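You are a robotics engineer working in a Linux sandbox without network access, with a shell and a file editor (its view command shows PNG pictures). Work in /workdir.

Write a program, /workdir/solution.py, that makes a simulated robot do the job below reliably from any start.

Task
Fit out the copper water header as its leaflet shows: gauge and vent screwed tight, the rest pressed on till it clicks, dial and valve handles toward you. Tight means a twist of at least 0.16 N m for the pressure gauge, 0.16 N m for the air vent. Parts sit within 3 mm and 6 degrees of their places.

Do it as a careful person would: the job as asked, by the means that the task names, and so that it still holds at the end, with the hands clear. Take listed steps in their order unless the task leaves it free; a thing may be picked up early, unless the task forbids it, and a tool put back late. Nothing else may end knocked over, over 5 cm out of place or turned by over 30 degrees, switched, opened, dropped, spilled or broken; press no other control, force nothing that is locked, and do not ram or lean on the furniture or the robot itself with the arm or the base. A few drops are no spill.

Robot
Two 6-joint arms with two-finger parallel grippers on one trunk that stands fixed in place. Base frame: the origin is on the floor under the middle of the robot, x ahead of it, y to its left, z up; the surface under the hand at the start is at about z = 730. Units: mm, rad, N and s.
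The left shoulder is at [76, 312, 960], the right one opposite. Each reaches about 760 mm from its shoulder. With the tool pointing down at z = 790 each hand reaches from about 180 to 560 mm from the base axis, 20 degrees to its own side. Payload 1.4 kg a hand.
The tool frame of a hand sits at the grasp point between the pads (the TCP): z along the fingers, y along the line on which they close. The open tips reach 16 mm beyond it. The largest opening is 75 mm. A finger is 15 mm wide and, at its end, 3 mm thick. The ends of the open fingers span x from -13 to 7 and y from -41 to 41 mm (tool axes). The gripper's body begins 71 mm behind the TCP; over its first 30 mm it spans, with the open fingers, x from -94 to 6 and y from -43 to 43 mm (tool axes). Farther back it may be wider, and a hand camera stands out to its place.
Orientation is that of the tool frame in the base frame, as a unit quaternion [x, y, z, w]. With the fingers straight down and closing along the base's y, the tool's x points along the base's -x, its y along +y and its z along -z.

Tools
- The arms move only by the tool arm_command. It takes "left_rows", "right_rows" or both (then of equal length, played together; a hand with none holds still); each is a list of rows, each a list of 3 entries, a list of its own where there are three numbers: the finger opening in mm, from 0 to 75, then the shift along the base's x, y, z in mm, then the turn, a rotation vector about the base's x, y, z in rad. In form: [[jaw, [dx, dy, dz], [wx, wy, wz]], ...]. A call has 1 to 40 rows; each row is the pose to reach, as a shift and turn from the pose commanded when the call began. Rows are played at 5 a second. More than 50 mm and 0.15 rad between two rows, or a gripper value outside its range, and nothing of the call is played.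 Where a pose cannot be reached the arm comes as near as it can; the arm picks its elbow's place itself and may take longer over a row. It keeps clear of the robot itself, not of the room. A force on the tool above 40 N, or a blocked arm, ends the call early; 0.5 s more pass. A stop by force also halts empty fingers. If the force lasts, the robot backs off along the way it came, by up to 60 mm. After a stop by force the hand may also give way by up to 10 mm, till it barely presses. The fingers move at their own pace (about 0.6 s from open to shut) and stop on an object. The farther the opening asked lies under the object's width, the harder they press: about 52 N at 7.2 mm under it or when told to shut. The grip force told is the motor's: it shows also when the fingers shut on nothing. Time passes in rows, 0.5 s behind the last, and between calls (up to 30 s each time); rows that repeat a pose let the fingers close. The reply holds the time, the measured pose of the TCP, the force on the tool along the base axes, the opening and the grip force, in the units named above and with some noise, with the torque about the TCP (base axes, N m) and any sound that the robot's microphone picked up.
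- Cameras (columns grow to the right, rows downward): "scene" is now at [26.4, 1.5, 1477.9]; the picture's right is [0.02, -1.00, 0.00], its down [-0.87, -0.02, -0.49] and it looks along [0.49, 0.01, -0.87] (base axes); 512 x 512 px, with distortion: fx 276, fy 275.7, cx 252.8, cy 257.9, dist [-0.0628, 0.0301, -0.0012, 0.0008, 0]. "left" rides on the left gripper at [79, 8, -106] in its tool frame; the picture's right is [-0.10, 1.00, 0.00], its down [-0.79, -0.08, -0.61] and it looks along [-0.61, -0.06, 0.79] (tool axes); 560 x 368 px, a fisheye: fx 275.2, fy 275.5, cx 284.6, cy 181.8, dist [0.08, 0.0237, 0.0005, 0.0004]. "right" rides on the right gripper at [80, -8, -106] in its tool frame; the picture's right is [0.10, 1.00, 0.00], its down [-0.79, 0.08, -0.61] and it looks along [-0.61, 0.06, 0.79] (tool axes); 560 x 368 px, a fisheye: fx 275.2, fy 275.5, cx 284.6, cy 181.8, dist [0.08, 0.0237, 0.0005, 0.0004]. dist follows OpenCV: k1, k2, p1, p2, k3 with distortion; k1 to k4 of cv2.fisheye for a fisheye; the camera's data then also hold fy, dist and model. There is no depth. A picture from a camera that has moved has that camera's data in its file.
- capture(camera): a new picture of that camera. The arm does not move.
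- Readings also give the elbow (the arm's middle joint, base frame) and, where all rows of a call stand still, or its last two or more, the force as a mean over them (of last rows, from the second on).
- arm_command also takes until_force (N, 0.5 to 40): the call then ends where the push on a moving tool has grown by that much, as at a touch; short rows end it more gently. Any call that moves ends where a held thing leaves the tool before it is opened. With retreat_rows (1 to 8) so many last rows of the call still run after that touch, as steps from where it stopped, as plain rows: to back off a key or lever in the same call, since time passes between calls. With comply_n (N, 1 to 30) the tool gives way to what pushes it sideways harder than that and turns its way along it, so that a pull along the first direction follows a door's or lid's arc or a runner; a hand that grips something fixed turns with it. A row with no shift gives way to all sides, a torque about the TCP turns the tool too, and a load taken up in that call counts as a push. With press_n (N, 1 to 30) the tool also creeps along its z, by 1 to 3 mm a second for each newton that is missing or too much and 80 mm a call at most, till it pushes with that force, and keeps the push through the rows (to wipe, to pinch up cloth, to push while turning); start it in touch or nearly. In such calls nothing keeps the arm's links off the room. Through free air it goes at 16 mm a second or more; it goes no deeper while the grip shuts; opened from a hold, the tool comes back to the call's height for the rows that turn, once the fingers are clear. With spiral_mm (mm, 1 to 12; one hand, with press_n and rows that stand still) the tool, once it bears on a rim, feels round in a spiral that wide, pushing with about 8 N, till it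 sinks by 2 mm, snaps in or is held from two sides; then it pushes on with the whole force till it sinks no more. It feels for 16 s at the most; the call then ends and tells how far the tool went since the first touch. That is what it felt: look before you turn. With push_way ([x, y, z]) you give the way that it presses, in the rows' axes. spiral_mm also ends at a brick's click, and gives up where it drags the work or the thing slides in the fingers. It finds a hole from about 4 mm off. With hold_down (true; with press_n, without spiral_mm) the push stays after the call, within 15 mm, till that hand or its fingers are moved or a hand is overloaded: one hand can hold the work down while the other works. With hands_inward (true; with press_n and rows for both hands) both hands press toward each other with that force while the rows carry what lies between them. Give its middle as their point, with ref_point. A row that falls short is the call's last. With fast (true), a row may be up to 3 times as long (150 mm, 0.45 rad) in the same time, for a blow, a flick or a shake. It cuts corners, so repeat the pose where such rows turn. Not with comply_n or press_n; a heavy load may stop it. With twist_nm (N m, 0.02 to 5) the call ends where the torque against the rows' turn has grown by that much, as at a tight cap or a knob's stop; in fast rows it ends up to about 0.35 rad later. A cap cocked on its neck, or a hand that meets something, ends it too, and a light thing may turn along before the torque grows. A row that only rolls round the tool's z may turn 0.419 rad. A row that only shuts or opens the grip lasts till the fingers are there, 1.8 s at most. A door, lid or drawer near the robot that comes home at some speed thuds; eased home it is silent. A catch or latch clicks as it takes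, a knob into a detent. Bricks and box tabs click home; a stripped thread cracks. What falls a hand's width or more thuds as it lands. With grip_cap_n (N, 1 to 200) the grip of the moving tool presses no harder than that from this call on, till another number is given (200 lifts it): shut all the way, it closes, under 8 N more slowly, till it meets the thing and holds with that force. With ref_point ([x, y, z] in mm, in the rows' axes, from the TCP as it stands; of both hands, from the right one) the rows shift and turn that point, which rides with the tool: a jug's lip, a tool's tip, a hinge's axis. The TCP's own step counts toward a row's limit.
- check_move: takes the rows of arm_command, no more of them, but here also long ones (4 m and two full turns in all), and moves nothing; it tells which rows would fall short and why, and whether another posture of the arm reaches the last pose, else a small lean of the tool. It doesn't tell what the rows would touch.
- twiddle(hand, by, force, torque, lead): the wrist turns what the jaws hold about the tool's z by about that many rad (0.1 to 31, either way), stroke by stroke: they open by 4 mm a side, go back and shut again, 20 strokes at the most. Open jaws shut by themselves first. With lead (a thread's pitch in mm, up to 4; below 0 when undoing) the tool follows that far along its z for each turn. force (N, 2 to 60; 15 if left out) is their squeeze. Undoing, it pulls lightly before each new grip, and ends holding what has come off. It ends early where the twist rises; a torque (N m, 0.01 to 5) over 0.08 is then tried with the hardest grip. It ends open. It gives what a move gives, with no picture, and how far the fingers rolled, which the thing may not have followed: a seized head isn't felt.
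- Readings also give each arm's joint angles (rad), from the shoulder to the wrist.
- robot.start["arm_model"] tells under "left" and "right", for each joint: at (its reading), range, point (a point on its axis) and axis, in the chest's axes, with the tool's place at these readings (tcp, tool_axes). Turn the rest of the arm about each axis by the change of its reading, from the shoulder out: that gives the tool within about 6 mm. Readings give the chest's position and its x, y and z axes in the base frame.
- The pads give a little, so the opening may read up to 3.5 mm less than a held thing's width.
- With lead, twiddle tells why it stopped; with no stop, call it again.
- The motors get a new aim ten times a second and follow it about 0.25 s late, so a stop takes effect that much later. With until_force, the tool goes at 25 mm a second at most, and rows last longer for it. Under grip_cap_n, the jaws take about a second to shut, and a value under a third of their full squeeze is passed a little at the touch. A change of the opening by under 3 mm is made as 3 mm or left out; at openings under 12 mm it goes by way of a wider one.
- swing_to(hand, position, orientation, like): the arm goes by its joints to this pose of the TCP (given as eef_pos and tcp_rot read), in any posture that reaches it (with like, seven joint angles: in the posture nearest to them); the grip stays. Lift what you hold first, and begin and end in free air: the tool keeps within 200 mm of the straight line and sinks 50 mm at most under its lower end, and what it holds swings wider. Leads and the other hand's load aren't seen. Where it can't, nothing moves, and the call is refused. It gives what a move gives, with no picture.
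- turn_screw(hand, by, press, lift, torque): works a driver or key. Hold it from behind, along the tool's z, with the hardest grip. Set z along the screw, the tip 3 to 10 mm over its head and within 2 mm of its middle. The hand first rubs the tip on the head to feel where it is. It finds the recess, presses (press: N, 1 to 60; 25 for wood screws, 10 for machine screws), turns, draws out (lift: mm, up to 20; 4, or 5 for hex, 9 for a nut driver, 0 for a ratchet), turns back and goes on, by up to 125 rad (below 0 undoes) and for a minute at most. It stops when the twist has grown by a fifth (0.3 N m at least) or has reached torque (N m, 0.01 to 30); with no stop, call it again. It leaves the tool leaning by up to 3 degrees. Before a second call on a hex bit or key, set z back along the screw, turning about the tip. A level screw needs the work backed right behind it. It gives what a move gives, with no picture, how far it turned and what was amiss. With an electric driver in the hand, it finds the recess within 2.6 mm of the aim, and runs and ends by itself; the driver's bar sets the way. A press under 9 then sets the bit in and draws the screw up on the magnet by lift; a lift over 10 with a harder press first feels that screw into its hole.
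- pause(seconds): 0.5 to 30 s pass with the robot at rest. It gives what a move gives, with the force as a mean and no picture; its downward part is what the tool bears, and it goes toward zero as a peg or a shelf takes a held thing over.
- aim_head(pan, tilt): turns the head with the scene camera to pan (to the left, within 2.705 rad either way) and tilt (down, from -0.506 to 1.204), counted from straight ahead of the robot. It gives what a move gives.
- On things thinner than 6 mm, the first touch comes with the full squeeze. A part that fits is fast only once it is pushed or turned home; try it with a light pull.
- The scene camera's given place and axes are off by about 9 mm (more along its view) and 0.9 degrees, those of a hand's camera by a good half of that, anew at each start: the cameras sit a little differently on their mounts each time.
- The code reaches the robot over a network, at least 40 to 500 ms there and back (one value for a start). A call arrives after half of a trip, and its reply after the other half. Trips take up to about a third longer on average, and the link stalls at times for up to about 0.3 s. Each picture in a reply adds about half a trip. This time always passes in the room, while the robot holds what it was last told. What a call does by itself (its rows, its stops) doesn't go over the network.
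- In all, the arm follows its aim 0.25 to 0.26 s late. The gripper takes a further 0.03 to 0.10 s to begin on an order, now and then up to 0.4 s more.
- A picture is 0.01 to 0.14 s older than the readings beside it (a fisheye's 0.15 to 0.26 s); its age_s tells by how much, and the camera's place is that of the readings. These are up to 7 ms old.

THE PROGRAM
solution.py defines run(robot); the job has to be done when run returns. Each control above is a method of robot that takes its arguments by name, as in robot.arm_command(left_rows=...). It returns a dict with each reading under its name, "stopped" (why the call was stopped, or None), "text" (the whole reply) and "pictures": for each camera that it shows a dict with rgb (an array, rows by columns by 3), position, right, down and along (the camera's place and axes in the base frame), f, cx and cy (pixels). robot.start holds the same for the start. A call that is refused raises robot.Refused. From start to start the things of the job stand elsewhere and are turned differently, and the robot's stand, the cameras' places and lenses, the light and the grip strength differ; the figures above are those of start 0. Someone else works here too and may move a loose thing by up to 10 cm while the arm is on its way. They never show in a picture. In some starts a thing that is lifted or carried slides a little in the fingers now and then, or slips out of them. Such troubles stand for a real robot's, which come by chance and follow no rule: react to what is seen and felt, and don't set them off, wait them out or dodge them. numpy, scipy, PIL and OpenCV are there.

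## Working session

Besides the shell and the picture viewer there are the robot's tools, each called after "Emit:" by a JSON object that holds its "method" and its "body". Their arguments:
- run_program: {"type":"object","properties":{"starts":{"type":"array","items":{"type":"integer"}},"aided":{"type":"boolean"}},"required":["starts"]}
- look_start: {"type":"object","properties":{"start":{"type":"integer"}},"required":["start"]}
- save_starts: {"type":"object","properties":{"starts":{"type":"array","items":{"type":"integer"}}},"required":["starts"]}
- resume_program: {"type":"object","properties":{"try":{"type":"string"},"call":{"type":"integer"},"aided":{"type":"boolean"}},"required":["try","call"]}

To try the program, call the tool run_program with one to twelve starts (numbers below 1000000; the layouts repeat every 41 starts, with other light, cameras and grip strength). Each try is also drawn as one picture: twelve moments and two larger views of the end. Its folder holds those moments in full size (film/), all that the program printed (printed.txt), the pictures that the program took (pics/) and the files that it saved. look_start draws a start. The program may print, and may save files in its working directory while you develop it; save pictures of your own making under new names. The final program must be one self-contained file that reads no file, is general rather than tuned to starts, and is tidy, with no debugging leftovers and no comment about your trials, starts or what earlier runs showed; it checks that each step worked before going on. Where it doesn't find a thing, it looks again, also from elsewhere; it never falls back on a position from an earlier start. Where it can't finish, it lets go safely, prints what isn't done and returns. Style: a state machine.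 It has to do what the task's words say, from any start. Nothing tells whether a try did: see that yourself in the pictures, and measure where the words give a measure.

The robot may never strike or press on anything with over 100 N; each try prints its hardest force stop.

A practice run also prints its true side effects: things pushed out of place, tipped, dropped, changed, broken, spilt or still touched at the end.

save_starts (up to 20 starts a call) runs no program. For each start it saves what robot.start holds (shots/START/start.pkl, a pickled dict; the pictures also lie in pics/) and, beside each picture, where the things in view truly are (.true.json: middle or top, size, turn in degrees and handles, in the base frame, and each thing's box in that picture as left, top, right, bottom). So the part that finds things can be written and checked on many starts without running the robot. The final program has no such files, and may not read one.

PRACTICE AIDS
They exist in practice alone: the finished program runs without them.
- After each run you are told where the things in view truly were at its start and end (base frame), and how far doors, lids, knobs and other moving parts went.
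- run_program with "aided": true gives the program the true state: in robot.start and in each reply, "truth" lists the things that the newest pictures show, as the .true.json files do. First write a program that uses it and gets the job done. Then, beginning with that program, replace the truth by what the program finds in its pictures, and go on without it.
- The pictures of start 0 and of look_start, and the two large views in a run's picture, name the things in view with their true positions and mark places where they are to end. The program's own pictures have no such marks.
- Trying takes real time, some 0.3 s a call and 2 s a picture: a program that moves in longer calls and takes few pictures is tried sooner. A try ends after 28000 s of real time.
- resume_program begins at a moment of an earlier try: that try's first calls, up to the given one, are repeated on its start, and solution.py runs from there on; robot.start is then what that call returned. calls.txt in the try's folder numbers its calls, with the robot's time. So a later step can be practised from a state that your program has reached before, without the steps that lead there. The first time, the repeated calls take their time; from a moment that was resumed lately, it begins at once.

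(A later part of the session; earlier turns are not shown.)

```bash
cd /workdir && cat src/h_grasps.py src/b_shapes.py
```

```text
# --------------------------------------------------------------------------
# Grasps, and the hand-overs by way of the bench that bring a part to its place.
# --------------------------------------------------------------------------

def circle(count):
    return np.arange(count) * 2 * np.pi / count


def lying(height, roll=0.0):
    """A part on its side, with its axis along x at this height."""
    return pose([0, 0, height]) @ spin(EY, np.pi / 2) @ spin(EZ, roll)


class Kind:
    """A kind of part: its shape, how it rests, and the tool's poses in its frame that hold it.

    A hold is (frame, azimuths, width, pad): the pad's point (x, z) goes to the frame's origin, and the
    fingers close across the frame's z.  Plain holds serve for all; makeshifts only fetch a part.
    The entry is how far above its place the part first meets what takes it."""

    def __init__(self, name, shape, length, entry, rests, holds, makeshifts):
        self.name, self.shape, self.entry = name, shape, entry
        self.threaded, self.round = name in ("vent", "gauge"), name in ("vent", "cap", "pipe")
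        self.twins = spin(EZ, circle(32 if self.round else 1))
        self.middle = np.array([0, 0, length / 2])
        self.rests = np.array([pose(-apply(T, self.middle) * [1, 1, 0]) @ T for T in [np.eye(4)] + rests])
        points, found = shape.surface(1.5)[0].astype(np.float32), []
        for plain, group in ((True, holds), (False, makeshifts)):
            for frame, azimuths, width, (x, z) in group:
                for G in frame @ tool_axes(*grid(azimuths, circle(48 if plain else 96))) @ pose([-x, 0, -z]):
                    contact = self._contact(apply(inv(G).astype(np.float32), points), width)
                    if contact > (10 if plain else 6):
                        found.append((G, width, plain, 4 / contact + (0 if plain else 1 + max(z - 9, 0) / 2)))
        self.grasps, self.widths, self.plain, self.flaws = map(np.array, zip(*found))

    @staticmethod
    def _contact(points, width):
        """The length along which the pads bear on the part, or 0 if anything else is in their way."""
        x, y, z = points[:, 0], np.abs(points[:, 1]), points[:, 2]
        inset = np.minimum(np.minimum(FINGER_TIP - z, FINGER_FRONT - x), x - np.interp(z, FINGER_Z, FINGER_BACK))
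        bearing = points[(inset > 0) & (y > width / 2 - 1.5) & (z > -12)]
        if len(bearing) < 6 or z.min() < -54 or (y[inset > -2] > width / 2 + 0.5).any():
            return 0.0
        return np.hypot(np.ptp(bearing[:, 0]), np.ptp(bearing[:, 2]))

    def load(self, grasp):
        """Balls in the tool's frame that cover the part."""
        points = apply(inv(grasp), self.shape.surface(8)[0])
        return np.column_stack([points, np.full(len(points), 0.5)])

    def awkwardness(self, grasps):
        """What it costs to set the part on with these grasps: the hand is to be steep and to see its lower end."""
        lean = angle_between(grasps[:, :3, 2], -EZ)
        sight = angle_between(apply(grasps, CAMERA) - self.middle, EZ)
        costs = lean ** 2 / 2 + 6 * (lean > 49 * DEG) + 2.5 * np.maximum(45 * DEG - sight, 0)
        return np.where((sight > 24 * DEG) & (lean < 80 * DEG), costs, np.inf)

    def turned(self, rest, count):
        """A rest in so many headings, or in one if they are all alike."""
        return spin(EZ, circle(1 if self.round and abs(rest[2, 2]) > 0.9 else count)) @ rest


@lru_cache(None)
def kind_of(name):
    def at(height, axis=EZ):
        return pose([0, 0, height], frame_along(axis, EZ if axis is EX else EX))

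    def inverted(length):
        return pose([0, 0, length]) @ spin(EY, np.pi)

    deep, tip, shallow, edge = (-2.0, -2.0), (1.7, 8.5), (1.7, 10.5), (1.7, 12.0)
    one = [0.0]
    if name == "valve":
        ends = pose([0, 0, 32]) @ spin(EX, np.pi / 2)
        return Kind(name, valve_shape(RED), 64, 21, [lying(13, 67.5 * DEG), lying(13, -67.5 * DEG), inverted(64)],
                    [(at(5), circle(16), 26, tip), (at(58.5), circle(16), 26, tip), (at(55), circle(16), 26, deep)],
                    [(at(z), circle(32), 26, pad) for z in (4, 60) for pad in (shallow, edge)]
                    + [(ends, one, 64, pad) for pad in (tip, (1.7, 14.0), (1.7, 18.0))])
    if name == "cap":
        return Kind(name, cap_shape(), 30, 21, [lying(13), inverted(30)], [(at(z), one, 26, tip) for z in (15, 19)],
                    [(at(z), one, 26, pad) for z in (15, 24) for pad in (tip, edge)])
    if name == "pipe":
        return Kind(name, pipe_shape(RED), 90, 22, [lying(7.7)],
                    [(at(z), one, 15.5, pad) for z in (60, 76) for pad in (shallow, deep)],
                    [(at(z), one, 15.5, edge) for z in (15, 45, 75)])
    if name == "vent":
        return Kind(name, vent_shape(), 72, 10, [lying(16)], [(at(46), one, 31.8, pad) for pad in ((1.7, 6.0), deep)],
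                    [(at(z), one, 31.8, pad) for z in (33, 54) for pad in (tip, shallow)]
                    + [(at(z), one, 20.5, pad) for z in (10, 14) for pad in (tip, shallow)])
    case, faces = pose([0, 0, 51], frame_along(EX, EZ)), [np.pi / 2, -np.pi / 2]
    return Kind(name, gauge_shape(), 75, 10, [lying(11), lying(11, np.pi)],
                [(at(51), [0, np.pi], 47.8, pad) for pad in (shallow, (0.0, 5.0))] + [(at(57), faces, 22, (0.0, 2.0))],
                [(case, circle(32), 47.8, pad) for pad in (shallow, (1.7, 15.0), (1.7, 19.0))]
                + [(at(51), faces, 22, (1.7, z)) for z in (10, 25)]
                + [(at(z), circle(16), 20.5, pad) for z in (11, 16) for pad in (tip, shallow)])


def jaw_for(width, snug=False):
    """The opening with which the fingers pass over a part."""
    return min(width + (7 if snug else 13), OPEN)


def tool_costs(arm, room, T, jaw, lift=30, slack=0.0):
    """What it costs to stand at the tool poses T and to rise from them by lift; inf where it can't be done."""
    costs = np.full(len(T), np.inf)
    lowest = apply(T, [[85, 0, -116], [-78, 0, -80]])[..., 2].min(-1)
    k = np.flatnonzero((T[:, 2, 2] < 0.2 + slack / 20) & (np.abs(T[:, 2, 1]) < 0.6) & (lowest > BENCH_Z + 23 - slack))
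    (q, ok), (high, ok_high) = arm.solve(T[k]), arm.solve(raised(T[k], lift))
    ok = np.minimum(ok, ok_high) + slack / 100
    good = (ok > 0.025) & (np.abs(q - high).max(-1) < 1)
    k, q, high, ok = k[good], q[good], high[good], ok[good]
    for some in np.array_split(np.arange(len(k)), len(k) // 1500 + 1) if len(k) else ():
        gap = room.clearance(arm, q[some], jaw) + slack
        near = (gap > 0.5) & (T[k[some], 0, 3] < 400)
        gap[near] = np.minimum(gap[near], 10 * (body_gap(arm.side, high[some[near]], jaw) + slack))
        costs[k[some]] = np.where(gap > 0.5, 4 / (np.abs(gap) + 0.5) + 0.05 / ok[some], np.inf)
    return costs + 4 * np.abs(T[:, 2, 1])


def hold_costs(arm, room, kind, poses, grasps, jaws, lift=30, slack=0.0):
    """For the part at each pose and each grasp: the cost, and the tool's pose (a round part offers many)."""
    T = (poses[:, None] @ kind.twins)[:, :, None] @ grasps
    costs = np.full(T.shape[:3], np.inf)
    for jaw in set(jaws):
        k = jaws == jaw
        costs[:, :, k] = tool_costs(arm, room, T[:, :, k].reshape(-1, 4, 4), jaw, lift, slack).reshape(-1, T.shape[1], k.sum())
    best = costs.argmin(1)
    return costs.min(1), np.take_along_axis(T, best[:, None, :, None, None], 1)[:, 0]


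def kind_costs(arm, room, kind, poses, chosen, lift=30, snug=False):
    """hold_costs for some of the kind's own grasps, with their flaws."""
    jaws = np.array([jaw_for(width, snug) for width in kind.widths[chosen]])
    costs, tools = hold_costs(arm, room, kind, poses, kind.grasps[chosen], jaws, lift)
    return costs + kind.flaws[chosen] + 2 * snug, tools


class Route:
    """The carries that bring a part to its place, by way of rests on the bench where need be.

    With no place to go to yet (an errand), the part has to be put down on a steady rest."""

    def __init__(self, arms, room, kind, place, spots, errand=False):
        self.arms, self.room, self.kind, self.place, self.spots, self.errand = arms, room, kind, place, spots, errand
        rests = np.vstack([kind.turned(rest, 16) for rest in kind.rests if rest[2, 2] > -0.9])
        self.rests = (pose(spots)[:, None] @ rests).reshape(-1, 4, 4)
        upright = self.rests[:, 2, 2] > 0.9
        self.tolls = 1.5 + 1.0 * (kind.round & ~upright)
        self.shaky = upright & (kind.name not in ("valve", "cap"))
        self.table = {side: np.full((len(self.rests), len(kind.grasps)), np.nan, np.float32) for side in arms}
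        awkward = np.where(kind.plain, kind.awkwardness(kind.grasps), np.inf)
        usable, self.finals, self.levels = np.isfinite(awkward), {}, []
        for side, arm in arms.items():
            self.finals[side] = awkward.copy()
            self.finals[side][usable] += kind_costs(arm, room, kind, place[None], usable, kind.entry + 24)[0][0]

    def _costs(self, side, rows, columns):
        """The table of each rest's cost for each grasp, worked out as far as it is asked for."""
        rows, columns, table = np.flatnonzero(rows), np.flatnonzero(columns), self.table[side]
        unknown = np.isnan(table[np.ix_(rows, columns)])
        rows, columns = rows[unknown.any(1)], columns[unknown.any(0)]
        count = min(len(rows), len(rows) * len(columns) * len(self.kind.twins) // 40000 + 1)
        for some in np.array_split(rows, count) if len(rows) else ():
            table[np.ix_(some, columns)] = kind_costs(self.arms[side], self.room, self.kind, self.rests[some], columns)[0]
        return np.nan_to_num(table, nan=np.inf, posinf=np.inf)

    def _remaining(self, depth):
        """For each rest, the cost of going on from it with at most so many more put-downs."""
        while len(self.levels) <= depth:
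            ahead = dict(self.finals)
            for side in self.arms if self.levels else ():
                onward = self._costs(side, np.isfinite(self.levels[-1]), self.kind.plain) + self.levels[-1][:, None]
                ahead[side] = np.minimum(ahead[side], onward.min(0))
            self.levels.append(self.tolls + np.min(
                [(self._costs(s, self.tolls > 0, np.isfinite(ahead[s])) + ahead[s]).min(1) for s in self.arms], 0))
        return np.where(self.errand & self.shaky, np.inf, self.levels[depth])

    def first(self, picks):
        """Given each arm's cost of each grasp: the best route's cost, and the arm and grasp that begin it."""
        totals = {side: picks[side] + (np.inf if self.errand else self.finals[side]) for side in self.arms}
        for depth in range(3 if len(self.rests) else 0):
            if min(t.min() for t in totals.values()) < (5, 9, np.inf)[depth]:
                break
            left = self._remaining(depth)
            for side in self.arms:
                onward = self._costs(side, np.isfinite(left), np.isfinite(picks[side])) + left[:, None]
                totals[side] = np.minimum(totals[side], picks[side] + onward.min(0))
        side = min(totals, key=lambda s: totals[s].min())
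        return totals[side].min(), side, totals[side].argmin()

    def goal(self, side, grasp, jaw, may_set_on):
        """Where the part, as it is held now, goes next: its pose there, and whether that is its place."""
        def costs_at(poses, lift=30):
            costs, tools = hold_costs(self.arms[side], self.room, self.kind, poses, grasp[None], np.array([jaw]), lift, 2)
            return costs[:, 0], tools[:, 0] @ inv(grasp)

        options = []
        if may_set_on and not self.errand:
            costs, poses = costs_at(self.place[None], self.kind.entry + 24)
            options.append((costs[0] + self.kind.awkwardness(grasp[None])[0], poses[0], True))
        if len(self.rests) and (self.levels or not options or not np.isfinite(options[0][0])):
            costs, poses = costs_at(self.rests)
            costs = costs + np.minimum(self._remaining(max(len(self.levels) - 1, 0)), 30 + 9 * self.shaky)
            options.append((costs.min(), poses[costs.argmin()], False))
            # If it fits no rest, it is laid down as flat as the hand can bring it.
            T = tool_axes(*grid(circle(12), np.arange(-30, 91, 15) * DEG)) @ inv(grasp)
            T = pose(-apply(T, self.kind.middle) * [1, 1, 0]) @ T
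            T = pose(np.outer(-apply(T, self.kind.shape.surface(4)[0])[..., 2].min(1), EZ)) @ T
            T = (pose(self.spots)[:, None] @ T).reshape(-1, 4, 4)
            costs = tool_costs(self.arms[side], self.room, T @ grasp, jaw) + 40 + (apply(T, self.kind.middle)[:, 2] - BENCH_Z)
            options.append((costs.min(), T[costs.argmin()], False))
        cost, goal, final = min(options, key=lambda option: option[0], default=(np.inf, None, False))
        return (goal, final) if np.isfinite(cost) else (None, False)


def turning_tool(centre, azimuth, lean):
    """The tool with which a threaded part is turned, its pads at centre."""
    return pose(centre) @ tool_axes(azimuth, lean) @ pose([0, 0, -2])


def stroke_range(arm, room, centre, jaw):
    """The cost, the tool's lean and its first and last azimuth for the best clockwise strokes round an upright axis."""
    azimuths, best = heading(centre - shoulder(arm.side)) + np.arange(120, -121, -4) * DEG, (np.inf, 0, 0, 0)
    for lean in np.arange(0, 57, 7) * DEG:
        q, ok = arm.solve(turning_tool(centre, azimuths, lean))
        ok = np.minimum(ok, arm.solve(turning_tool(centre + 8 * EZ, azimuths, lean))[1])
        good = np.concatenate([[0], (ok > 0.06) & (room.clearance(arm, q, jaw) > 4), [0]])
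        for first, end in np.flatnonzero(np.diff(good)).reshape(-1, 2):
            span = azimuths[first] - azimuths[end - 1]
            if span > 91 * DEG:
                wanted = (184 if span > 183 * DEG else 92) * DEG
                middle = (azimuths[first] + azimuths[end - 1]) / 2
                best = min(best, (np.pi / wanted + 3 * lean - 0.3 * span, lean, middle + wanted / 2, middle - wanted / 2))
    return best


def pushing_tools(point):
    """Tool poses in which the lowest corner of the shut fingertips is at a point."""
    T = tool_axes(*grid(circle(36), np.arange(12, 56, 6) * DEG))
    return pose(point) @ T @ pose([1.5 - FINGER_FRONT, 0, -FINGER_TIP])
# --------------------------------------------------------------------------
# Shapes: every thing is a union of cones and convex blocks, each of one material.
# --------------------------------------------------------------------------

OTHER, WOOD, PAPER, ROBOT, COPPER, BRASS, BLACK, RED, BLUE, WHITE, BORE = range(11)
ORANGE, DIAL, MATERIALS = COPPER, WHITE, 11  # Look-alikes count as one material.


class Cone:
    """A cut cone from z0 to z1 of its frame; its ends may show a disc of another material."""

    def __init__(self, z0, z1, r0, r1, material, frame=np.eye(4), ends=(None, None)):
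        self.frame = frame @ pose([0, 0, z0])
        self.back = inv(self.frame)
        self.h, self.r0, self.r1, self.material, self.ends = z1 - z0, r0, r1, material, ends
        self.centre = apply(self.frame, [0, 0, self.h / 2])
        self.radius = np.hypot(self.h / 2, max(r0, r1))

    def cast(self, eye, rays):
        e, d = apply(self.back, eye), rays @ self.frame[:3, :3]
        k = (self.r1 - self.r0) / self.h
        re = self.r0 + k * e[2]
        a = d[:, 0] ** 2 + d[:, 1] ** 2 - (k * d[:, 2]) ** 2
        b = e[0] * d[:, 0] + e[1] * d[:, 1] - re * k * d[:, 2]
        disc = b * b - a * (e[0] ** 2 + e[1] ** 2 - re * re)
        t = (-b - np.sqrt(np.maximum(disc, 0))) / np.where(np.abs(a) < 1e-9, 1e-9, a)
        z = e[2] + t * d[:, 2]
        depth = np.where((disc > 0) & (t > 0) & (z >= 0) & (z <= self.h), t, np.inf)
        material = np.full(len(rays), self.material)
        if not 0 <= e[2] <= self.h:
            z, r, end = (0, self.r0, self.ends[0]) if e[2] < 0 else (self.h, self.r1, self.ends[1])
            t = (z - e[2]) / np.where(np.abs(d[:, 2]) < 1e-9, 1e-9, d[:, 2])
            rho = np.hypot(e[0] + t * d[:, 0], e[1] + t * d[:, 1])
            hit = (t > 0) & (rho <= r)
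            depth[hit] = t[hit]
            if end:
                material[hit & (rho < end[0])] = end[1]
        return depth, material

    def outline(self, eye, step):
        """Points on the rims and flanks as seen from eye, with their tangents."""
        e, points, tangents = apply(self.back, eye), [], []
        rims = [(0, self.r0), (self.h, self.r1)]
        rims += [(z, end[0]) for z, end in zip((0, self.h), self.ends) if end]
        for z, r in rims:
            a = np.linspace(0, 2 * np.pi, max(8, int(2 * np.pi * r / step)), endpoint=False)
            points.append(np.stack([r * np.cos(a), r * np.sin(a), 0 * a + z], 1))
            tangents.append(np.stack([-np.sin(a), np.cos(a), 0 * a], 1))
        k = (self.r1 - self.r0) / self.h
        c = (self.r0 + k * e[2]) / (np.hypot(e[0], e[1]) + 1e-9)
        if abs(c) < 1:
            n = max(1, int(self.h / step))
            z = (np.arange(n) + 0.5) * self.h / n
            for a in heading(e) + np.arccos(c) * np.array([1, -1]):
                r = self.r0 + k * z
                points.append(np.stack([r * np.cos(a), r * np.sin(a), z], 1))
                tangents.append(np.tile(unit(np.array([k * np.cos(a), k * np.sin(a), 1])), (n, 1)))
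        return apply(self.frame, np.vstack(points)), np.vstack(tangents) @ self.frame[:3, :3].T

    def distance(self, points):
        p = points @ self.back[:3, :3].T.astype(points.dtype) + self.back[:3, 3].astype(points.dtype)
        a = np.hypot(p[..., 0], p[..., 1]) - max(self.r0, self.r1)
        b = np.abs(p[..., 2] - self.h / 2) - self.h / 2
        return np.hypot(np.maximum(a, 0), np.maximum(b, 0)) + np.minimum(np.maximum(a, b), 0)

    def surface(self, step):
        """Points all over the surface, with their normals and materials."""
        points, normals, materials = [], [], []
        n = max(1, round(self.h / step))
        rings = [(z, self.r0 + (self.r1 - self.r0) * z / self.h, 0, None) for z in (np.arange(n) + 0.5) * self.h / n]
        for z, r, side, end in ((0, self.r0, -1, self.ends[0]), (self.h, self.r1, 1, self.ends[1])):
            rings += [(z, rho, side, end) for rho in np.arange(r - step / 3, 0, -step)]
        for z, r, side, end in rings:
            a = np.linspace(0, 2 * np.pi, max(3, round(2 * np.pi * r / step)), endpoint=False) + z
            out = np.stack([np.cos(a), np.sin(a), 0 * a], 1)
            points.append(out * r + z * EZ)
            normals.append(0 * out + side * EZ if side else out)
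            materials += [end[1] if end and r < end[0] else self.material] * len(a)
        return apply(self.frame, np.vstack(points)), np.vstack(normals) @ self.frame[:3, :3].T, np.array(materials)


class Block:
    """The convex hull of some corners."""

    def __init__(self, corners, material):
        self.corners, self.material = np.asarray(corners, float), material
        hull = ConvexHull(self.corners)
        self.faces = self.corners[hull.simplices], hull.equations[:, :3]
        self.planes = np.unique(hull.equations.round(6), axis=0)
        self.edges = [[self.corners[v] for v in face if v in hull.simplices[j]]
                      for i, face in enumerate(hull.simplices) for j in hull.neighbors[i]
                      if j > i and hull.equations[i, :3] @ hull.equations[j, :3] < 0.9999]
        self.centre = (self.corners.min(0) + self.corners.max(0)) / 2
        self.radius = np.linalg.norm(self.corners - self.centre, axis=1).max()

    def cast(self, eye, rays):
        slope = rays @ self.planes[:, :3].T
        t = -(self.planes[:, :3] @ eye + self.planes[:, 3]) / np.where(np.abs(slope) < 1e-9, 1e-9, slope)
        near = np.where(slope <= -1e-9, t, -np.inf).max(1)
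        far = np.where(slope > -1e-9, t, np.inf).min(1)
        return np.where((near < far) & (near > 0), near, np.inf), np.full(len(rays), self.material)

    def outline(self, eye, step):
        points, tangents = [], []
        for a, b in self.edges:
            n = max(1, int(np.linalg.norm(b - a) / step))
            points.append(a + (b - a) * ((np.arange(n) + 0.5) / n)[:, None])
            tangents.append(np.tile(unit(b - a), (n, 1)))
        return np.vstack(points), np.vstack(tangents)

    def distance(self, points):
        planes = self.planes.astype(points.dtype)
        return (points @ planes[:, :3].T + planes[:, 3]).max(-1)

    def surface(self, step):
        points, normals, rng = [], [], np.random.default_rng(0)
        for (a, b, c), normal in zip(*self.faces):
            n = max(1, round(np.linalg.norm(np.cross(b - a, c - a)) / 2 / step ** 2))
            points.append(rng.dirichlet([1, 1, 1], n) @ np.array([a, b, c]))
            normals.append(np.tile(normal, (n, 1)))
        points = np.vstack(points)
        return points, np.vstack(normals), np.full(len(points), self.material)


def box(x, y, z, material):
    return Block(np.stack(grid(x, y, z), 1), material)


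def rounded_box(x, y, z, r, material):
    """A box whose edges are cut back by r."""
    inner = [(lo + r, hi - r) for lo, hi in (x, y, z)]
    return Block(np.vstack([np.stack(grid(*inner[:i], side, *inner[i + 1:]), 1)
                            for i, side in enumerate((x, y, z))]), material)


def hexagon(z0, z1, flats, material):
    a, z = grid(np.arange(6) * 60 * DEG, (z0, z1))
    r = flats / np.sqrt(3)
    return Block(np.stack([r * np.cos(a), r * np.sin(a), z], 1), material)


class Shape:
    """A rigid union of cones and blocks."""

    def __init__(self, solids):
        self.solids = solids
        self.centres = np.array([s.centre for s in solids])
        self.radii = np.array([s.radius for s in solids])
        self.centre = (self.centres.min(0) + self.centres.max(0)) / 2
        self.radius = (np.linalg.norm(self.centres - self.centre, axis=1) + self.radii).max()
        self._surfaces = {}

    def distance(self, points):
        return np.min([s.distance(points) for s in self.solids], 0)

    def surface(self, step):
        """Points on the outside, about step apart, with their normals and materials."""
        if step not in self._surfaces:
            p, n, m = (np.concatenate(a) for a in zip(*(s.surface(step) for s in self.solids)))
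            outside = self.distance(p + 1.5 * n) > 0
            self._surfaces[step] = p[outside], n[outside], m[outside]
        return self._surfaces[step]

    def outline(self, eye, step):
        return tuple(np.vstack(a) for a in zip(*(s.outline(eye, step) for s in self.solids)))


class Thing:
    """A shape at a pose, with the covariance of that pose about the shape's centre."""

    def __init__(self, shape, T, spread=None):
        self.shape, self.pose, self.spread = shape, T, spread

    @property
    def centre(self):
        return apply(self.pose, self.shape.centre)


def cast(scene, eye, rays):
    """Depth, material and index of the first of the scene's things that each ray meets."""
    depth = np.full(len(rays), np.inf)
    material, index = np.full(len(rays), -1), np.full(len(rays), -1)

    def pointing_at(centre, radius, e, d):
        reach = (centre - e) @ (centre - e) - radius ** 2
        return np.flatnonzero(d @ (centre - e) > np.sqrt(reach)) if reach > 0 else np.arange(len(d))

    for i, thing in enumerate(scene):
        some = pointing_at(thing.centre, thing.shape.radius, eye, rays)
        if not len(some):
            continue
        e, d = apply(inv(thing.pose), eye), rays[some] @ thing.pose[:3, :3]
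        for solid in thing.shape.solids:
            few = pointing_at(solid.centre, solid.radius, e, d)
            if len(few):
                t, m = solid.cast(e, d[few])
                nearer = t < depth[some[few]]
                at = some[few[nearer]]
                depth[at], material[at], index[at] = t[nearer], m[nearer], i
    return depth, material, index
```

```bash
cd /workdir && cat src/g_kinematics.py; cat build.py; cat t/aid.py t/full.py; cat exp.py
```

```text
# --------------------------------------------------------------------------
# The arms: kinematics, their bulk, and paths that keep it clear of the room.
# --------------------------------------------------------------------------

SIGN = {"left": 1, "right": -1}
JOINT_LOW = np.array([-2.583, -1.536, 0.035, -1.536, 0.035, -2.059])
JOINT_HIGH = np.array([3.019, 2.059, 3.054, 1.536, 3.107, 2.059])
UPPER_ARM, FOREARM, FOREARM_KINK = 264.0, np.hypot(245, 60), np.arctan2(60, 245)
WRIST_LINK, HAND_LENGTH, HAND_OFFSET = 74.0, 166.3, 44.0
STIFFNESS = np.array([380, 380, 250, 11, 11, 11]) * 1000.0  # N mm for each rad that a joint trails its aim
OPEN = 75.0
CAMERA = np.array([79.0, 0, -106])


def shoulder(side):
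    return np.array([60.0, 300.0 * SIGN[side], 960.0])


def links(side, q, stand=np.eye(4)):
    """Frames of the six links and of the tool; q may hold many postures."""
    s, q = SIGN[side], np.asarray(q, float)
    base = stand @ pose(shoulder(side)) @ spin(EZ, -s * q[..., 0])
    upper = base @ pose([20, 0, 0]) @ spin(EY, q[..., 1])
    fore = upper @ pose([0, 0, UPPER_ARM]) @ spin(EY, q[..., 2] - np.pi / 2)
    wrist = fore @ pose([245, 0, 60]) @ spin(EY, q[..., 3])
    swivel = wrist @ pose([WRIST_LINK, 0, 0]) @ spin(EZ, s * (q[..., 4] - np.pi / 2))
    roll = swivel @ spin(EX, -s * q[..., 5])
    tool = roll @ pose([HAND_LENGTH, 0, -HAND_OFFSET], np.array([-EZ, EY, EX]).T)
    return base, upper, fore, wrist, swivel, roll, tool


def forward(side, q):
    return links(side, q)[-1]


def inverse(side, T, offsets=0):
    """Postures for tool poses, and the room (rad) that each leaves to the nearest limit."""
    s = SIGN[side]
    x, y, z = T[..., :3, 0], T[..., :3, 1], T[..., :3, 2]
    w = T[..., :3, 3] - HAND_LENGTH * z - HAND_OFFSET * x - shoulder(side)
    azimuth = heading(w)
    cos, sin = np.cos(azimuth), np.sin(azimuth)
    pitch = np.arctan2(-z[..., 2], z[..., 0] * cos + z[..., 1] * sin)
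    pitch = np.where(pitch < -2, pitch + 2 * np.pi, pitch)
    swivel = np.arcsin(np.clip(z[..., 1] * cos - z[..., 0] * sin, -1, 1))
    out = np.hypot(w[..., 0], w[..., 1]) - 20 - WRIST_LINK * np.cos(pitch)
    up = w[..., 2] + WRIST_LINK * np.sin(pitch)
    span = np.hypot(out, up)
    bend = np.arccos(np.clip((span ** 2 - UPPER_ARM ** 2 - FOREARM ** 2) / (2 * UPPER_ARM * FOREARM), -1, 1))
    lean = np.arctan2(out, up) - np.arctan2(FOREARM * np.sin(bend), UPPER_ARM + FOREARM * np.cos(bend))
    top = np.stack([np.sin(pitch) * cos, np.sin(pitch) * sin, np.cos(pitch)], -1)
    roll = np.arctan2((top * y).sum(-1), -(top * x).sum(-1))
    elbow = bend + FOREARM_KINK
    q = np.stack([-s * azimuth, lean, elbow, pitch - lean - elbow + np.pi / 2, np.pi / 2 + s * swivel, -s * roll], -1)
    q = q - offsets
    room = np.minimum(q - JOINT_LOW, JOINT_HIGH - q).min(-1)
    room = np.minimum(room, (UPPER_ARM + FOREARM - span) / 150)
    return q, np.minimum(room, 1.25 - np.abs(swivel))


def lag(side, q, point, force, moment=(0, 0, 0)):
    """How far the joints are pushed off their aims by a force (N) and a moment (N m) at a point of the tool."""
    slopes = difference(forward(side, q + 1e-5 * np.eye(6)), forward(side, q), point) / 1e-5
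    return slopes @ np.concatenate([force, 1000 * np.asarray(moment)]) / STIFFNESS


def tool_axes(azimuth, tilt, roll=0.0):
    """The fingers lean by tilt from straight down toward azimuth; with no roll the camera is underneath."""
    down = pose(R=np.diag([-1.0, 1, -1]))
    return spin(EZ, azimuth) @ spin(EY, -np.asarray(tilt)) @ down @ spin(EZ, roll)


class Arm:
    """An arm's true geometry, learnt from its camera: a Kalman filter over what the readings leave out.

    The errors are the shoulder's shift and turn, lasting joint offsets, and the joints' play."""

    LASTING = np.concatenate([[12, 12, 3], np.array([0.4, 0.6, 1.2, 0.5, 1.0, 1.2, 1.5, 1.3, 3.0]) * DEG])
    PLAY = np.array([0.16, 0.12, 0.2, 0.25, 0.2, 0.2]) * DEG

    def __init__(self, side):
        self.side = side
        self.error, self.spread = np.zeros(18), np.diag(np.concatenate([self.LASTING, self.PLAY]) ** 2)

    def _base(self, error):
        return nudge(error[:3], error[3:6], shoulder(self.side))

    def frames(self, q, error=None):
        error = self.error if error is None else error
        return links(self.side, q + error[6:12] + error[12:], self._base(error))

    def tool(self, q):
        return self.frames(q)[-1]

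    def solve(self, T):
        """The joint readings at which the tool truly has these poses, and their room to the limits."""
        return inverse(self.side, inv(self._base(self.error)) @ T, self.error[6:12] + self.error[12:])

    def moved(self, way):
        """The play is partly forgotten when the joints have gone so far."""
        keep = np.concatenate([np.ones(12), np.full(6, max(1 - 20 * way, 0.8) * np.exp(-way / 0.4))])
        self.error = self.error * keep
        self.spread = self.spread * np.outer(keep, keep)
        self.spread[12:, 12:] += np.diag(self.PLAY ** 2 * (1 - keep[12:] ** 2))

    def slope(self, q):
        """How the tool shifts and turns with each error."""
        T = self.tool(q)
        return np.stack([difference(self.frames(q, self.error + 1e-4 * e)[-1], T, T[:3, 3]) / 1e-4
                         for e in np.eye(18)], 1)

    def doubt(self, q):
        J = self.slope(q)
        return J @ self.spread @ J.T

    def learn(self, q, seen, spread):
        """Take in that the tool is at seen, with this spread; no picture is trusted beyond its own flaws."""
        J, T = self.slope(q), self.tool(q)
        doubt = J @ self.spread @ J.T
        news = np.linalg.inv(spread) - np.linalg.inv(doubt)
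        news = news @ np.linalg.inv(np.eye(6) + spread_of(0.5, 0.2 * DEG) @ news)
        gain = self.spread @ J.T @ np.linalg.inv(doubt)
        self.error = self.error + gain @ difference(seen, T, T[:3, 3])
        self.spread = self.spread - gain @ (doubt - np.linalg.inv(np.linalg.inv(doubt) + news)) @ gain.T


# A finger, level by level along the tool's z: its thickness, and how far back it reaches along x.
FINGER_Z = np.array([-59.2, -47.2, -39.2, -31.2, -21.2, -12.2, 2.8, 8.8, 12.8, 14.8])
FINGER_THICK = np.array([24.2, 22.7, 19.1, 15.8, 11.5, 7.7, 4.8, 3.7, 3.0, 2.4])
FINGER_BACK = np.array([-62.0, -51.6, -43.5, -35.8, -30.5, -24.6, -14.9, -9.5, -5.9, -3.9])
FINGER_FRONT, FINGER_TIP = 7.3, 15.5


@lru_cache(8)
def finger_shape(opening):
    """Both fingers, in the tool's frame."""
    levels = [[[FINGER_FRONT, 0, z], [FINGER_FRONT, thick, z], [back, 0, z], [back, thick / 2, z]]
              for z, thick, back in zip(FINGER_Z, FINGER_THICK, FINGER_BACK)]
    return Shape([Block((np.array(a + b) + [0, opening / 2, 0]) * [1, s, 1], ROBOT)
                  for a, b in zip(levels, levels[1:]) for s in (1, -1)])


@lru_cache(32)
def hand_balls(opening):
    """Balls (x, y, z in the tool's frame, and radius) that cover the hand."""
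    balls = []
    for z, r in ((14, 1.4), (9, 1.9), (3, 2.4), (-5, 3), (-14, 4), (-25, 4), (-37, 5), (-52, 7)):
        back, thick = (np.interp(z, FINGER_Z, a) for a in (FINGER_BACK, FINGER_THICK))
        for share in np.linspace(0, 1, 2 + int((-back) / 18)):
            x, outer = back + r + share * (FINGER_FRONT - back - 2 * r), max(thick * (1 + share) / 2 - r, r)
            balls += [[x, s * (opening / 2 + outer), z, r] for s in (1, -1)]
    balls += [[x, s * (opening / 2 + 12), -64, 13] for x in (-84, -64, -44, -24, -5) for s in (1, -1)]
    balls += [[x, y, -80, 20] for x in (-78, -56, -34, -12) for y in (-26, 0, 26)]
    balls += [[-44, 0, z, 34] for z in (-110, -140, -175)]
    balls += [[x, 0, -124, 12] for x in (0, 20, 40, 60)] + [[85, y, -116, 20] for y in (-8, 8)]
    return np.array(balls, float)


LINK_BALLS = {1: np.array([[0, 0, z, 52] for z in (130, 200, 264)], float),
              2: np.array([[x, 0, 55, 48] for x in (0, 60, 120, 180, 245)], float),
              3: np.array([[35, 0, 0, 42], [66, 0, 50, 46], [66, 0, 72, 46]], float)}


def body_gap(side, q, opening):
    """How far the hand stays outside the zone that the robot keeps free round its plate, arm bases and upper arm."""
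    frames, balls = links(side, q), hand_balls(round(opening))
    balls = balls[(balls[:, 3] > 10) | (np.arange(len(balls)) % 4 < 2)]
    p, r = apply(frames[-1], balls[:, :3]), balls[:, 3] - 10 * (balls[:, 0] > 10)
    plate = np.hypot(np.maximum(np.maximum(p[..., 0] - 178, np.abs(p[..., 1]) - 450), 0),
                     np.maximum(np.abs(p[..., 2] - 828) - 38, 0))
    bases = np.hypot(np.maximum(np.hypot(p[..., 0] - 60, np.abs(p[..., 1]) - 300) - 75, 0),
                     np.maximum(p[..., 2] - 1000, 0) * (p[..., 1] * SIGN[side] > 0))
    p = apply(inv(frames[1]), p)
    upper = np.linalg.norm(p - EZ * np.clip(p[..., 2:], 0, UPPER_ARM), axis=-1) - 60
    return (np.minimum(np.minimum(plate, bases), upper) - r).min(-1)


class Room:
    """What an arm has to keep clear of: the bench, the robot itself and some things."""

    REACH = 30.0

    def __init__(self, things, bench=None):
        self.solids, self.bench = [], bench
        for thing in things:
            for solid in thing.shape.solids:
                points = solid.corners if isinstance(solid, Block) else solid.outline(EX * 1e4, 6)[0]
                points = apply(thing.pose, points)
                self.solids.append((solid, inv(thing.pose).astype(np.float32), points.min(0), points.max(0)))

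    def gaps(self, centres, radii):
        """The free space between balls and the things, up to REACH."""
        points = centres.reshape(-1, 3).astype(np.float32)
        r = np.broadcast_to(radii, centres.shape[:-1]).ravel().astype(np.float32)
        gap = np.full(len(r), self.REACH, np.float32)
        x, y, z = np.ascontiguousarray(points.T)
        bottom, wide = z - r - self.REACH, r + self.REACH
        for solid, back, low, high in self.solids:
            near = np.flatnonzero(bottom < high[2])
            for c, lo, hi in ((y, low[1], high[1]), (x, low[0], high[0])):
                near = near[np.abs(c[near] - np.float32((lo + hi) / 2)) < np.float32((hi - lo) / 2) + wide[near]]
            if len(near):
                gap[near] = np.minimum(gap[near], solid.distance(apply(back, points[near])) - r[near])
        return gap.reshape(centres.shape[:-1])

    def clearance(self, arm, q, opening, load=np.empty((0, 4))):
        """The least gap between the room and the arm in postures q; load: balls that the hand carries.

        Bulky parts are known less well and count as nearer; the fingertips may come close to the bench."""
        frames = arm.frames(q)
        balls = [(frames[-1], np.vstack([hand_balls(round(opening)), load]))]
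        balls += [(frames[i], b) for i, b in LINK_BALLS.items()]
        centres = np.concatenate([apply(T, b[:, :3]) for T, b in balls], -2)
        radii = np.concatenate([b[:, 3] for _, b in balls])
        above = centres[..., 2] - BENCH_Z - radii
        above = above + 4 * ((radii < 2.5) & (above > 1.5))
        gap = (np.minimum(self.gaps(centres, radii), above) - np.where(radii > 10, 3, 0)).min(-1)
        if len(load) and self.bench is not None:
            gap = np.minimum(gap, self.inset(frames[-1][..., :3, 3]) + 15)
        body = body_gap(arm.side, q, opening)
        return np.minimum(gap, body + np.clip(3 * body, 0, 10))

    def inset(self, points):
        """How far inside the bench's edges the points lie."""
        p = apply(inv(self.bench), points)[..., :2]
        return np.minimum(p - BENCH_LOW, BENCH_HIGH - p).min(-1)


def between(side, q0, q1, spacing):
    """Postures from q0 (left out) to q1 such that the hand goes about spacing mm from one to the next."""
    T = forward(side, np.linspace(q0, q1, 9))
    way = np.linalg.norm(np.diff(T[:, :3, 3], axis=0), axis=1).max()
    swing = np.linalg.norm(rotvec_of(inv(T[:-1]) @ T[1:]), axis=1).max()
    return np.linspace(q0, q1, 2 + int(8 * max(way, 310 * swing) / spacing))[1:]


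def plan_path(arm, room, q0, q1, opening, load=np.empty((0, 4)), margin=18.0):
    """Postures to pass from q0 to q1, or None.  Near its ends the path may be as tight as they are."""
    ends = np.array([q0, q1])
    tight, places = room.clearance(arm, ends, opening, load), arm.tool(ends)

    def free(a, b):
        qs = between(arm.side, a, b, 18)
        T = arm.tool(qs)[:, None]
        away = np.linalg.norm(T[..., :3, 3] - places[:, :3, 3], axis=-1)
        away = away + 60 * np.linalg.norm(rotvec_of(inv(places) @ T), axis=-1)
        need = np.minimum((tight - 2 + 0.15 * away).min(1), margin)
        return (room.clearance(arm, qs, opening, load) >= need).all()

    if free(q0, q1):
        return [q1]
    rng = np.random.default_rng(1)
    lifted = [arm.solve(raised(places, up) @ pose([0, 0, -back]))
              for up, back in ((50, 0), (0, 60), (60, 50), (120, 0), (100, 100), (0, 140), (180, 60))]
    near = np.vstack([q[ok > 0.02] for q, ok in lifted])
    share = rng.random((500, 1))
    wide = q0 * share + q1 * (1 - share) + rng.normal(size=(500, 6)) * [0.25, 0.35, 0.35, 0.35, 0.25, 0.3]
    wide[:, 1] -= 0.25
    back, ok = arm.solve(arm.tool(wide))
    vias = np.vstack([near, wide[(ok > 0.04) & (np.abs(back - wide).max(1) < 0.01)]])
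    vias = vias[room.clearance(arm, vias, opening, load) > margin]
    weight = np.array([2.0, 2.0, 1.6, 1.0, 0.8, 0.6])

    def length(a, b):
        return np.linalg.norm((a - b) * weight, axis=-1)

    starts, goals = [], []
    for via in vias[np.argsort(length(vias, q0) + length(vias, q1))][:90]:
        leaves, arrives = free(q0, via), free(via, q1)
        if leaves and arrives:
            return [via, q1]
        pairs = [(via, b) for b in goals[:4]] if leaves else [(a, via) for a in starts[:4]] if arrives else []
        for a, b in pairs:
            if free(a, b):
                return [a, b, q1]
        starts += [via] * bool(leaves)
        goals += [via] * bool(arrives)
    return None
"""build.py final | build.py dev FILE [RUN CALL]"""
import glob,sys
src='\n\n'.join(open(f).read() for f in sorted(glob.glob('/workdir/src/*.py')))
if sys.argv[1]=='dev':
    src+=open('/workdir/rec.py').read()+'\nRESUME=%r\n'%((sys.argv[3],int(sys.argv[4])) if len(sys.argv)>3 else None,)+open(sys.argv[2]).read()
open('/workdir/solution.py','w').write(src);compile(src,'s','exec');print(len(src.splitlines()),'lines')
# dev: lean on the truth where the pictures fail
TR={}
def truth_now(W):
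    R=W.robot;return [t for t in (R.truth or []) if t['name'].split()[-1] in('valve','pipe','cap','vent','gauge')]
def offset(W):
    if 'D' not in TR:
        d={t['name']:np.array(t['centre']) for ts in TR['seen'] for t in ts}
        if 'blue pipe' not in d or 'orange pipe' not in d: return None
        u=unit(d['orange pipe']-d['blue pipe']);TR['D']=W.header.pose@inv(pose([*d['blue pipe'][:2],730])@spin(EZ,heading(u))@pose([95,-285,0]))
    return TR['D']
def mid_of(p): return np.array([5,0,32.]) if p.kind.name=='valve' else p.kind.middle
TR['seen']=[]
_confirm=Workplace.confirm
def confirm(W,parts,view,target):
    ts=truth_now(W);TR['seen'].append(ts);D=offset(W)
    if D is None: return
    keep=[p for p in parts if not any(t['name'] in p.name and np.linalg.norm(apply(D,t['centre'])-apply(p.pose,mid_of(p)))<6 for t in ts)]
    _confirm(W,[p for p in keep if p.kind.name!='pipe' or p is target],view,target)
Workplace.confirm=confirm
_find=Workplace.find
def find(W,part,views,near=None,radius=170.):
    ok=_find(W,part,views,near,radius);D=offset(W)
    if D is None: return ok
    ts=[]
    for seen in TR['seen'][::-1][:len(views)]:
        ts+=[t for t in seen if t['name'] in part.name and not any(np.linalg.norm(np.array(t['centre'])-u['centre'])<10 for u in ts)]
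    ts=[t for t in ts if not any(p is not part and p.kind is part.kind and p.pose is not None and np.linalg.norm(apply(D,t['centre'])-apply(p.pose,mid_of(p)))<10 for p in W.parts)]
    if ok and (not ts or any(np.linalg.norm(apply(D,t['centre'])-apply(part.pose,mid_of(part)))<6 and abs(angle_between(part.pose[:3,2],EZ)/DEG-t['tilt'])<12 for t in ts)): return ok
    if not ts: return ok
    t=ts[0];print('  AID [%d]'%W.robot.n,part.name,'wrong' if ok else 'not found');part.pose=None
    a,r=grid(circle(45),circle(1 if part.kind.round else 24));T=pose(apply(D,t['centre']))@spin(EZ,a)@spin(EY,t['tilt']*DEG)@spin(EZ,r)@pose(-mid_of(part))
    if t['tilt']==0: T=(D@pose(t['centre'])@spin(EZ,(t['yaw']-90)*DEG)@pose(-mid_of(part)))[None]
    vs=sorted(views,key=lambda v:np.linalg.norm(v.eye-T[0,:3,3]))[:4]
    for v in vs: v.expect([])
    T=T[np.argmax(sum(v.match(part.shape,T,4,2) for v in vs)+100*np.minimum(apply(T,part.shape.surface(5)[0])[...,2].min(1)-728,0))];part.lay(T,spread_of(1.5,3*DEG));W.seat(part);return True
Workplace.find=find
def run(robot):
    J=begin(robot,RESUME);R=J.world.robot;state=State[R.label];line=''
    while state is not State.DONE:
        mark(J,state.name,True)
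        try: new=J.step(state)
        except Exception: print('CRASH [%d]'%R.n,traceback.format_exc()[-900:]);break
        if new is State.RECOVER: print('  ^ [%d]'%R.n,J.part and J.part.name)
        if J.troubles>12 and new is State.RECOVER: print('too many troubles');break
        state=new
    mark(J,'END')
import sys;sys.path.insert(0,'/workdir')
import train,pickle;train.export(pickle.load(open(sys.argv[1],'rb')))
```

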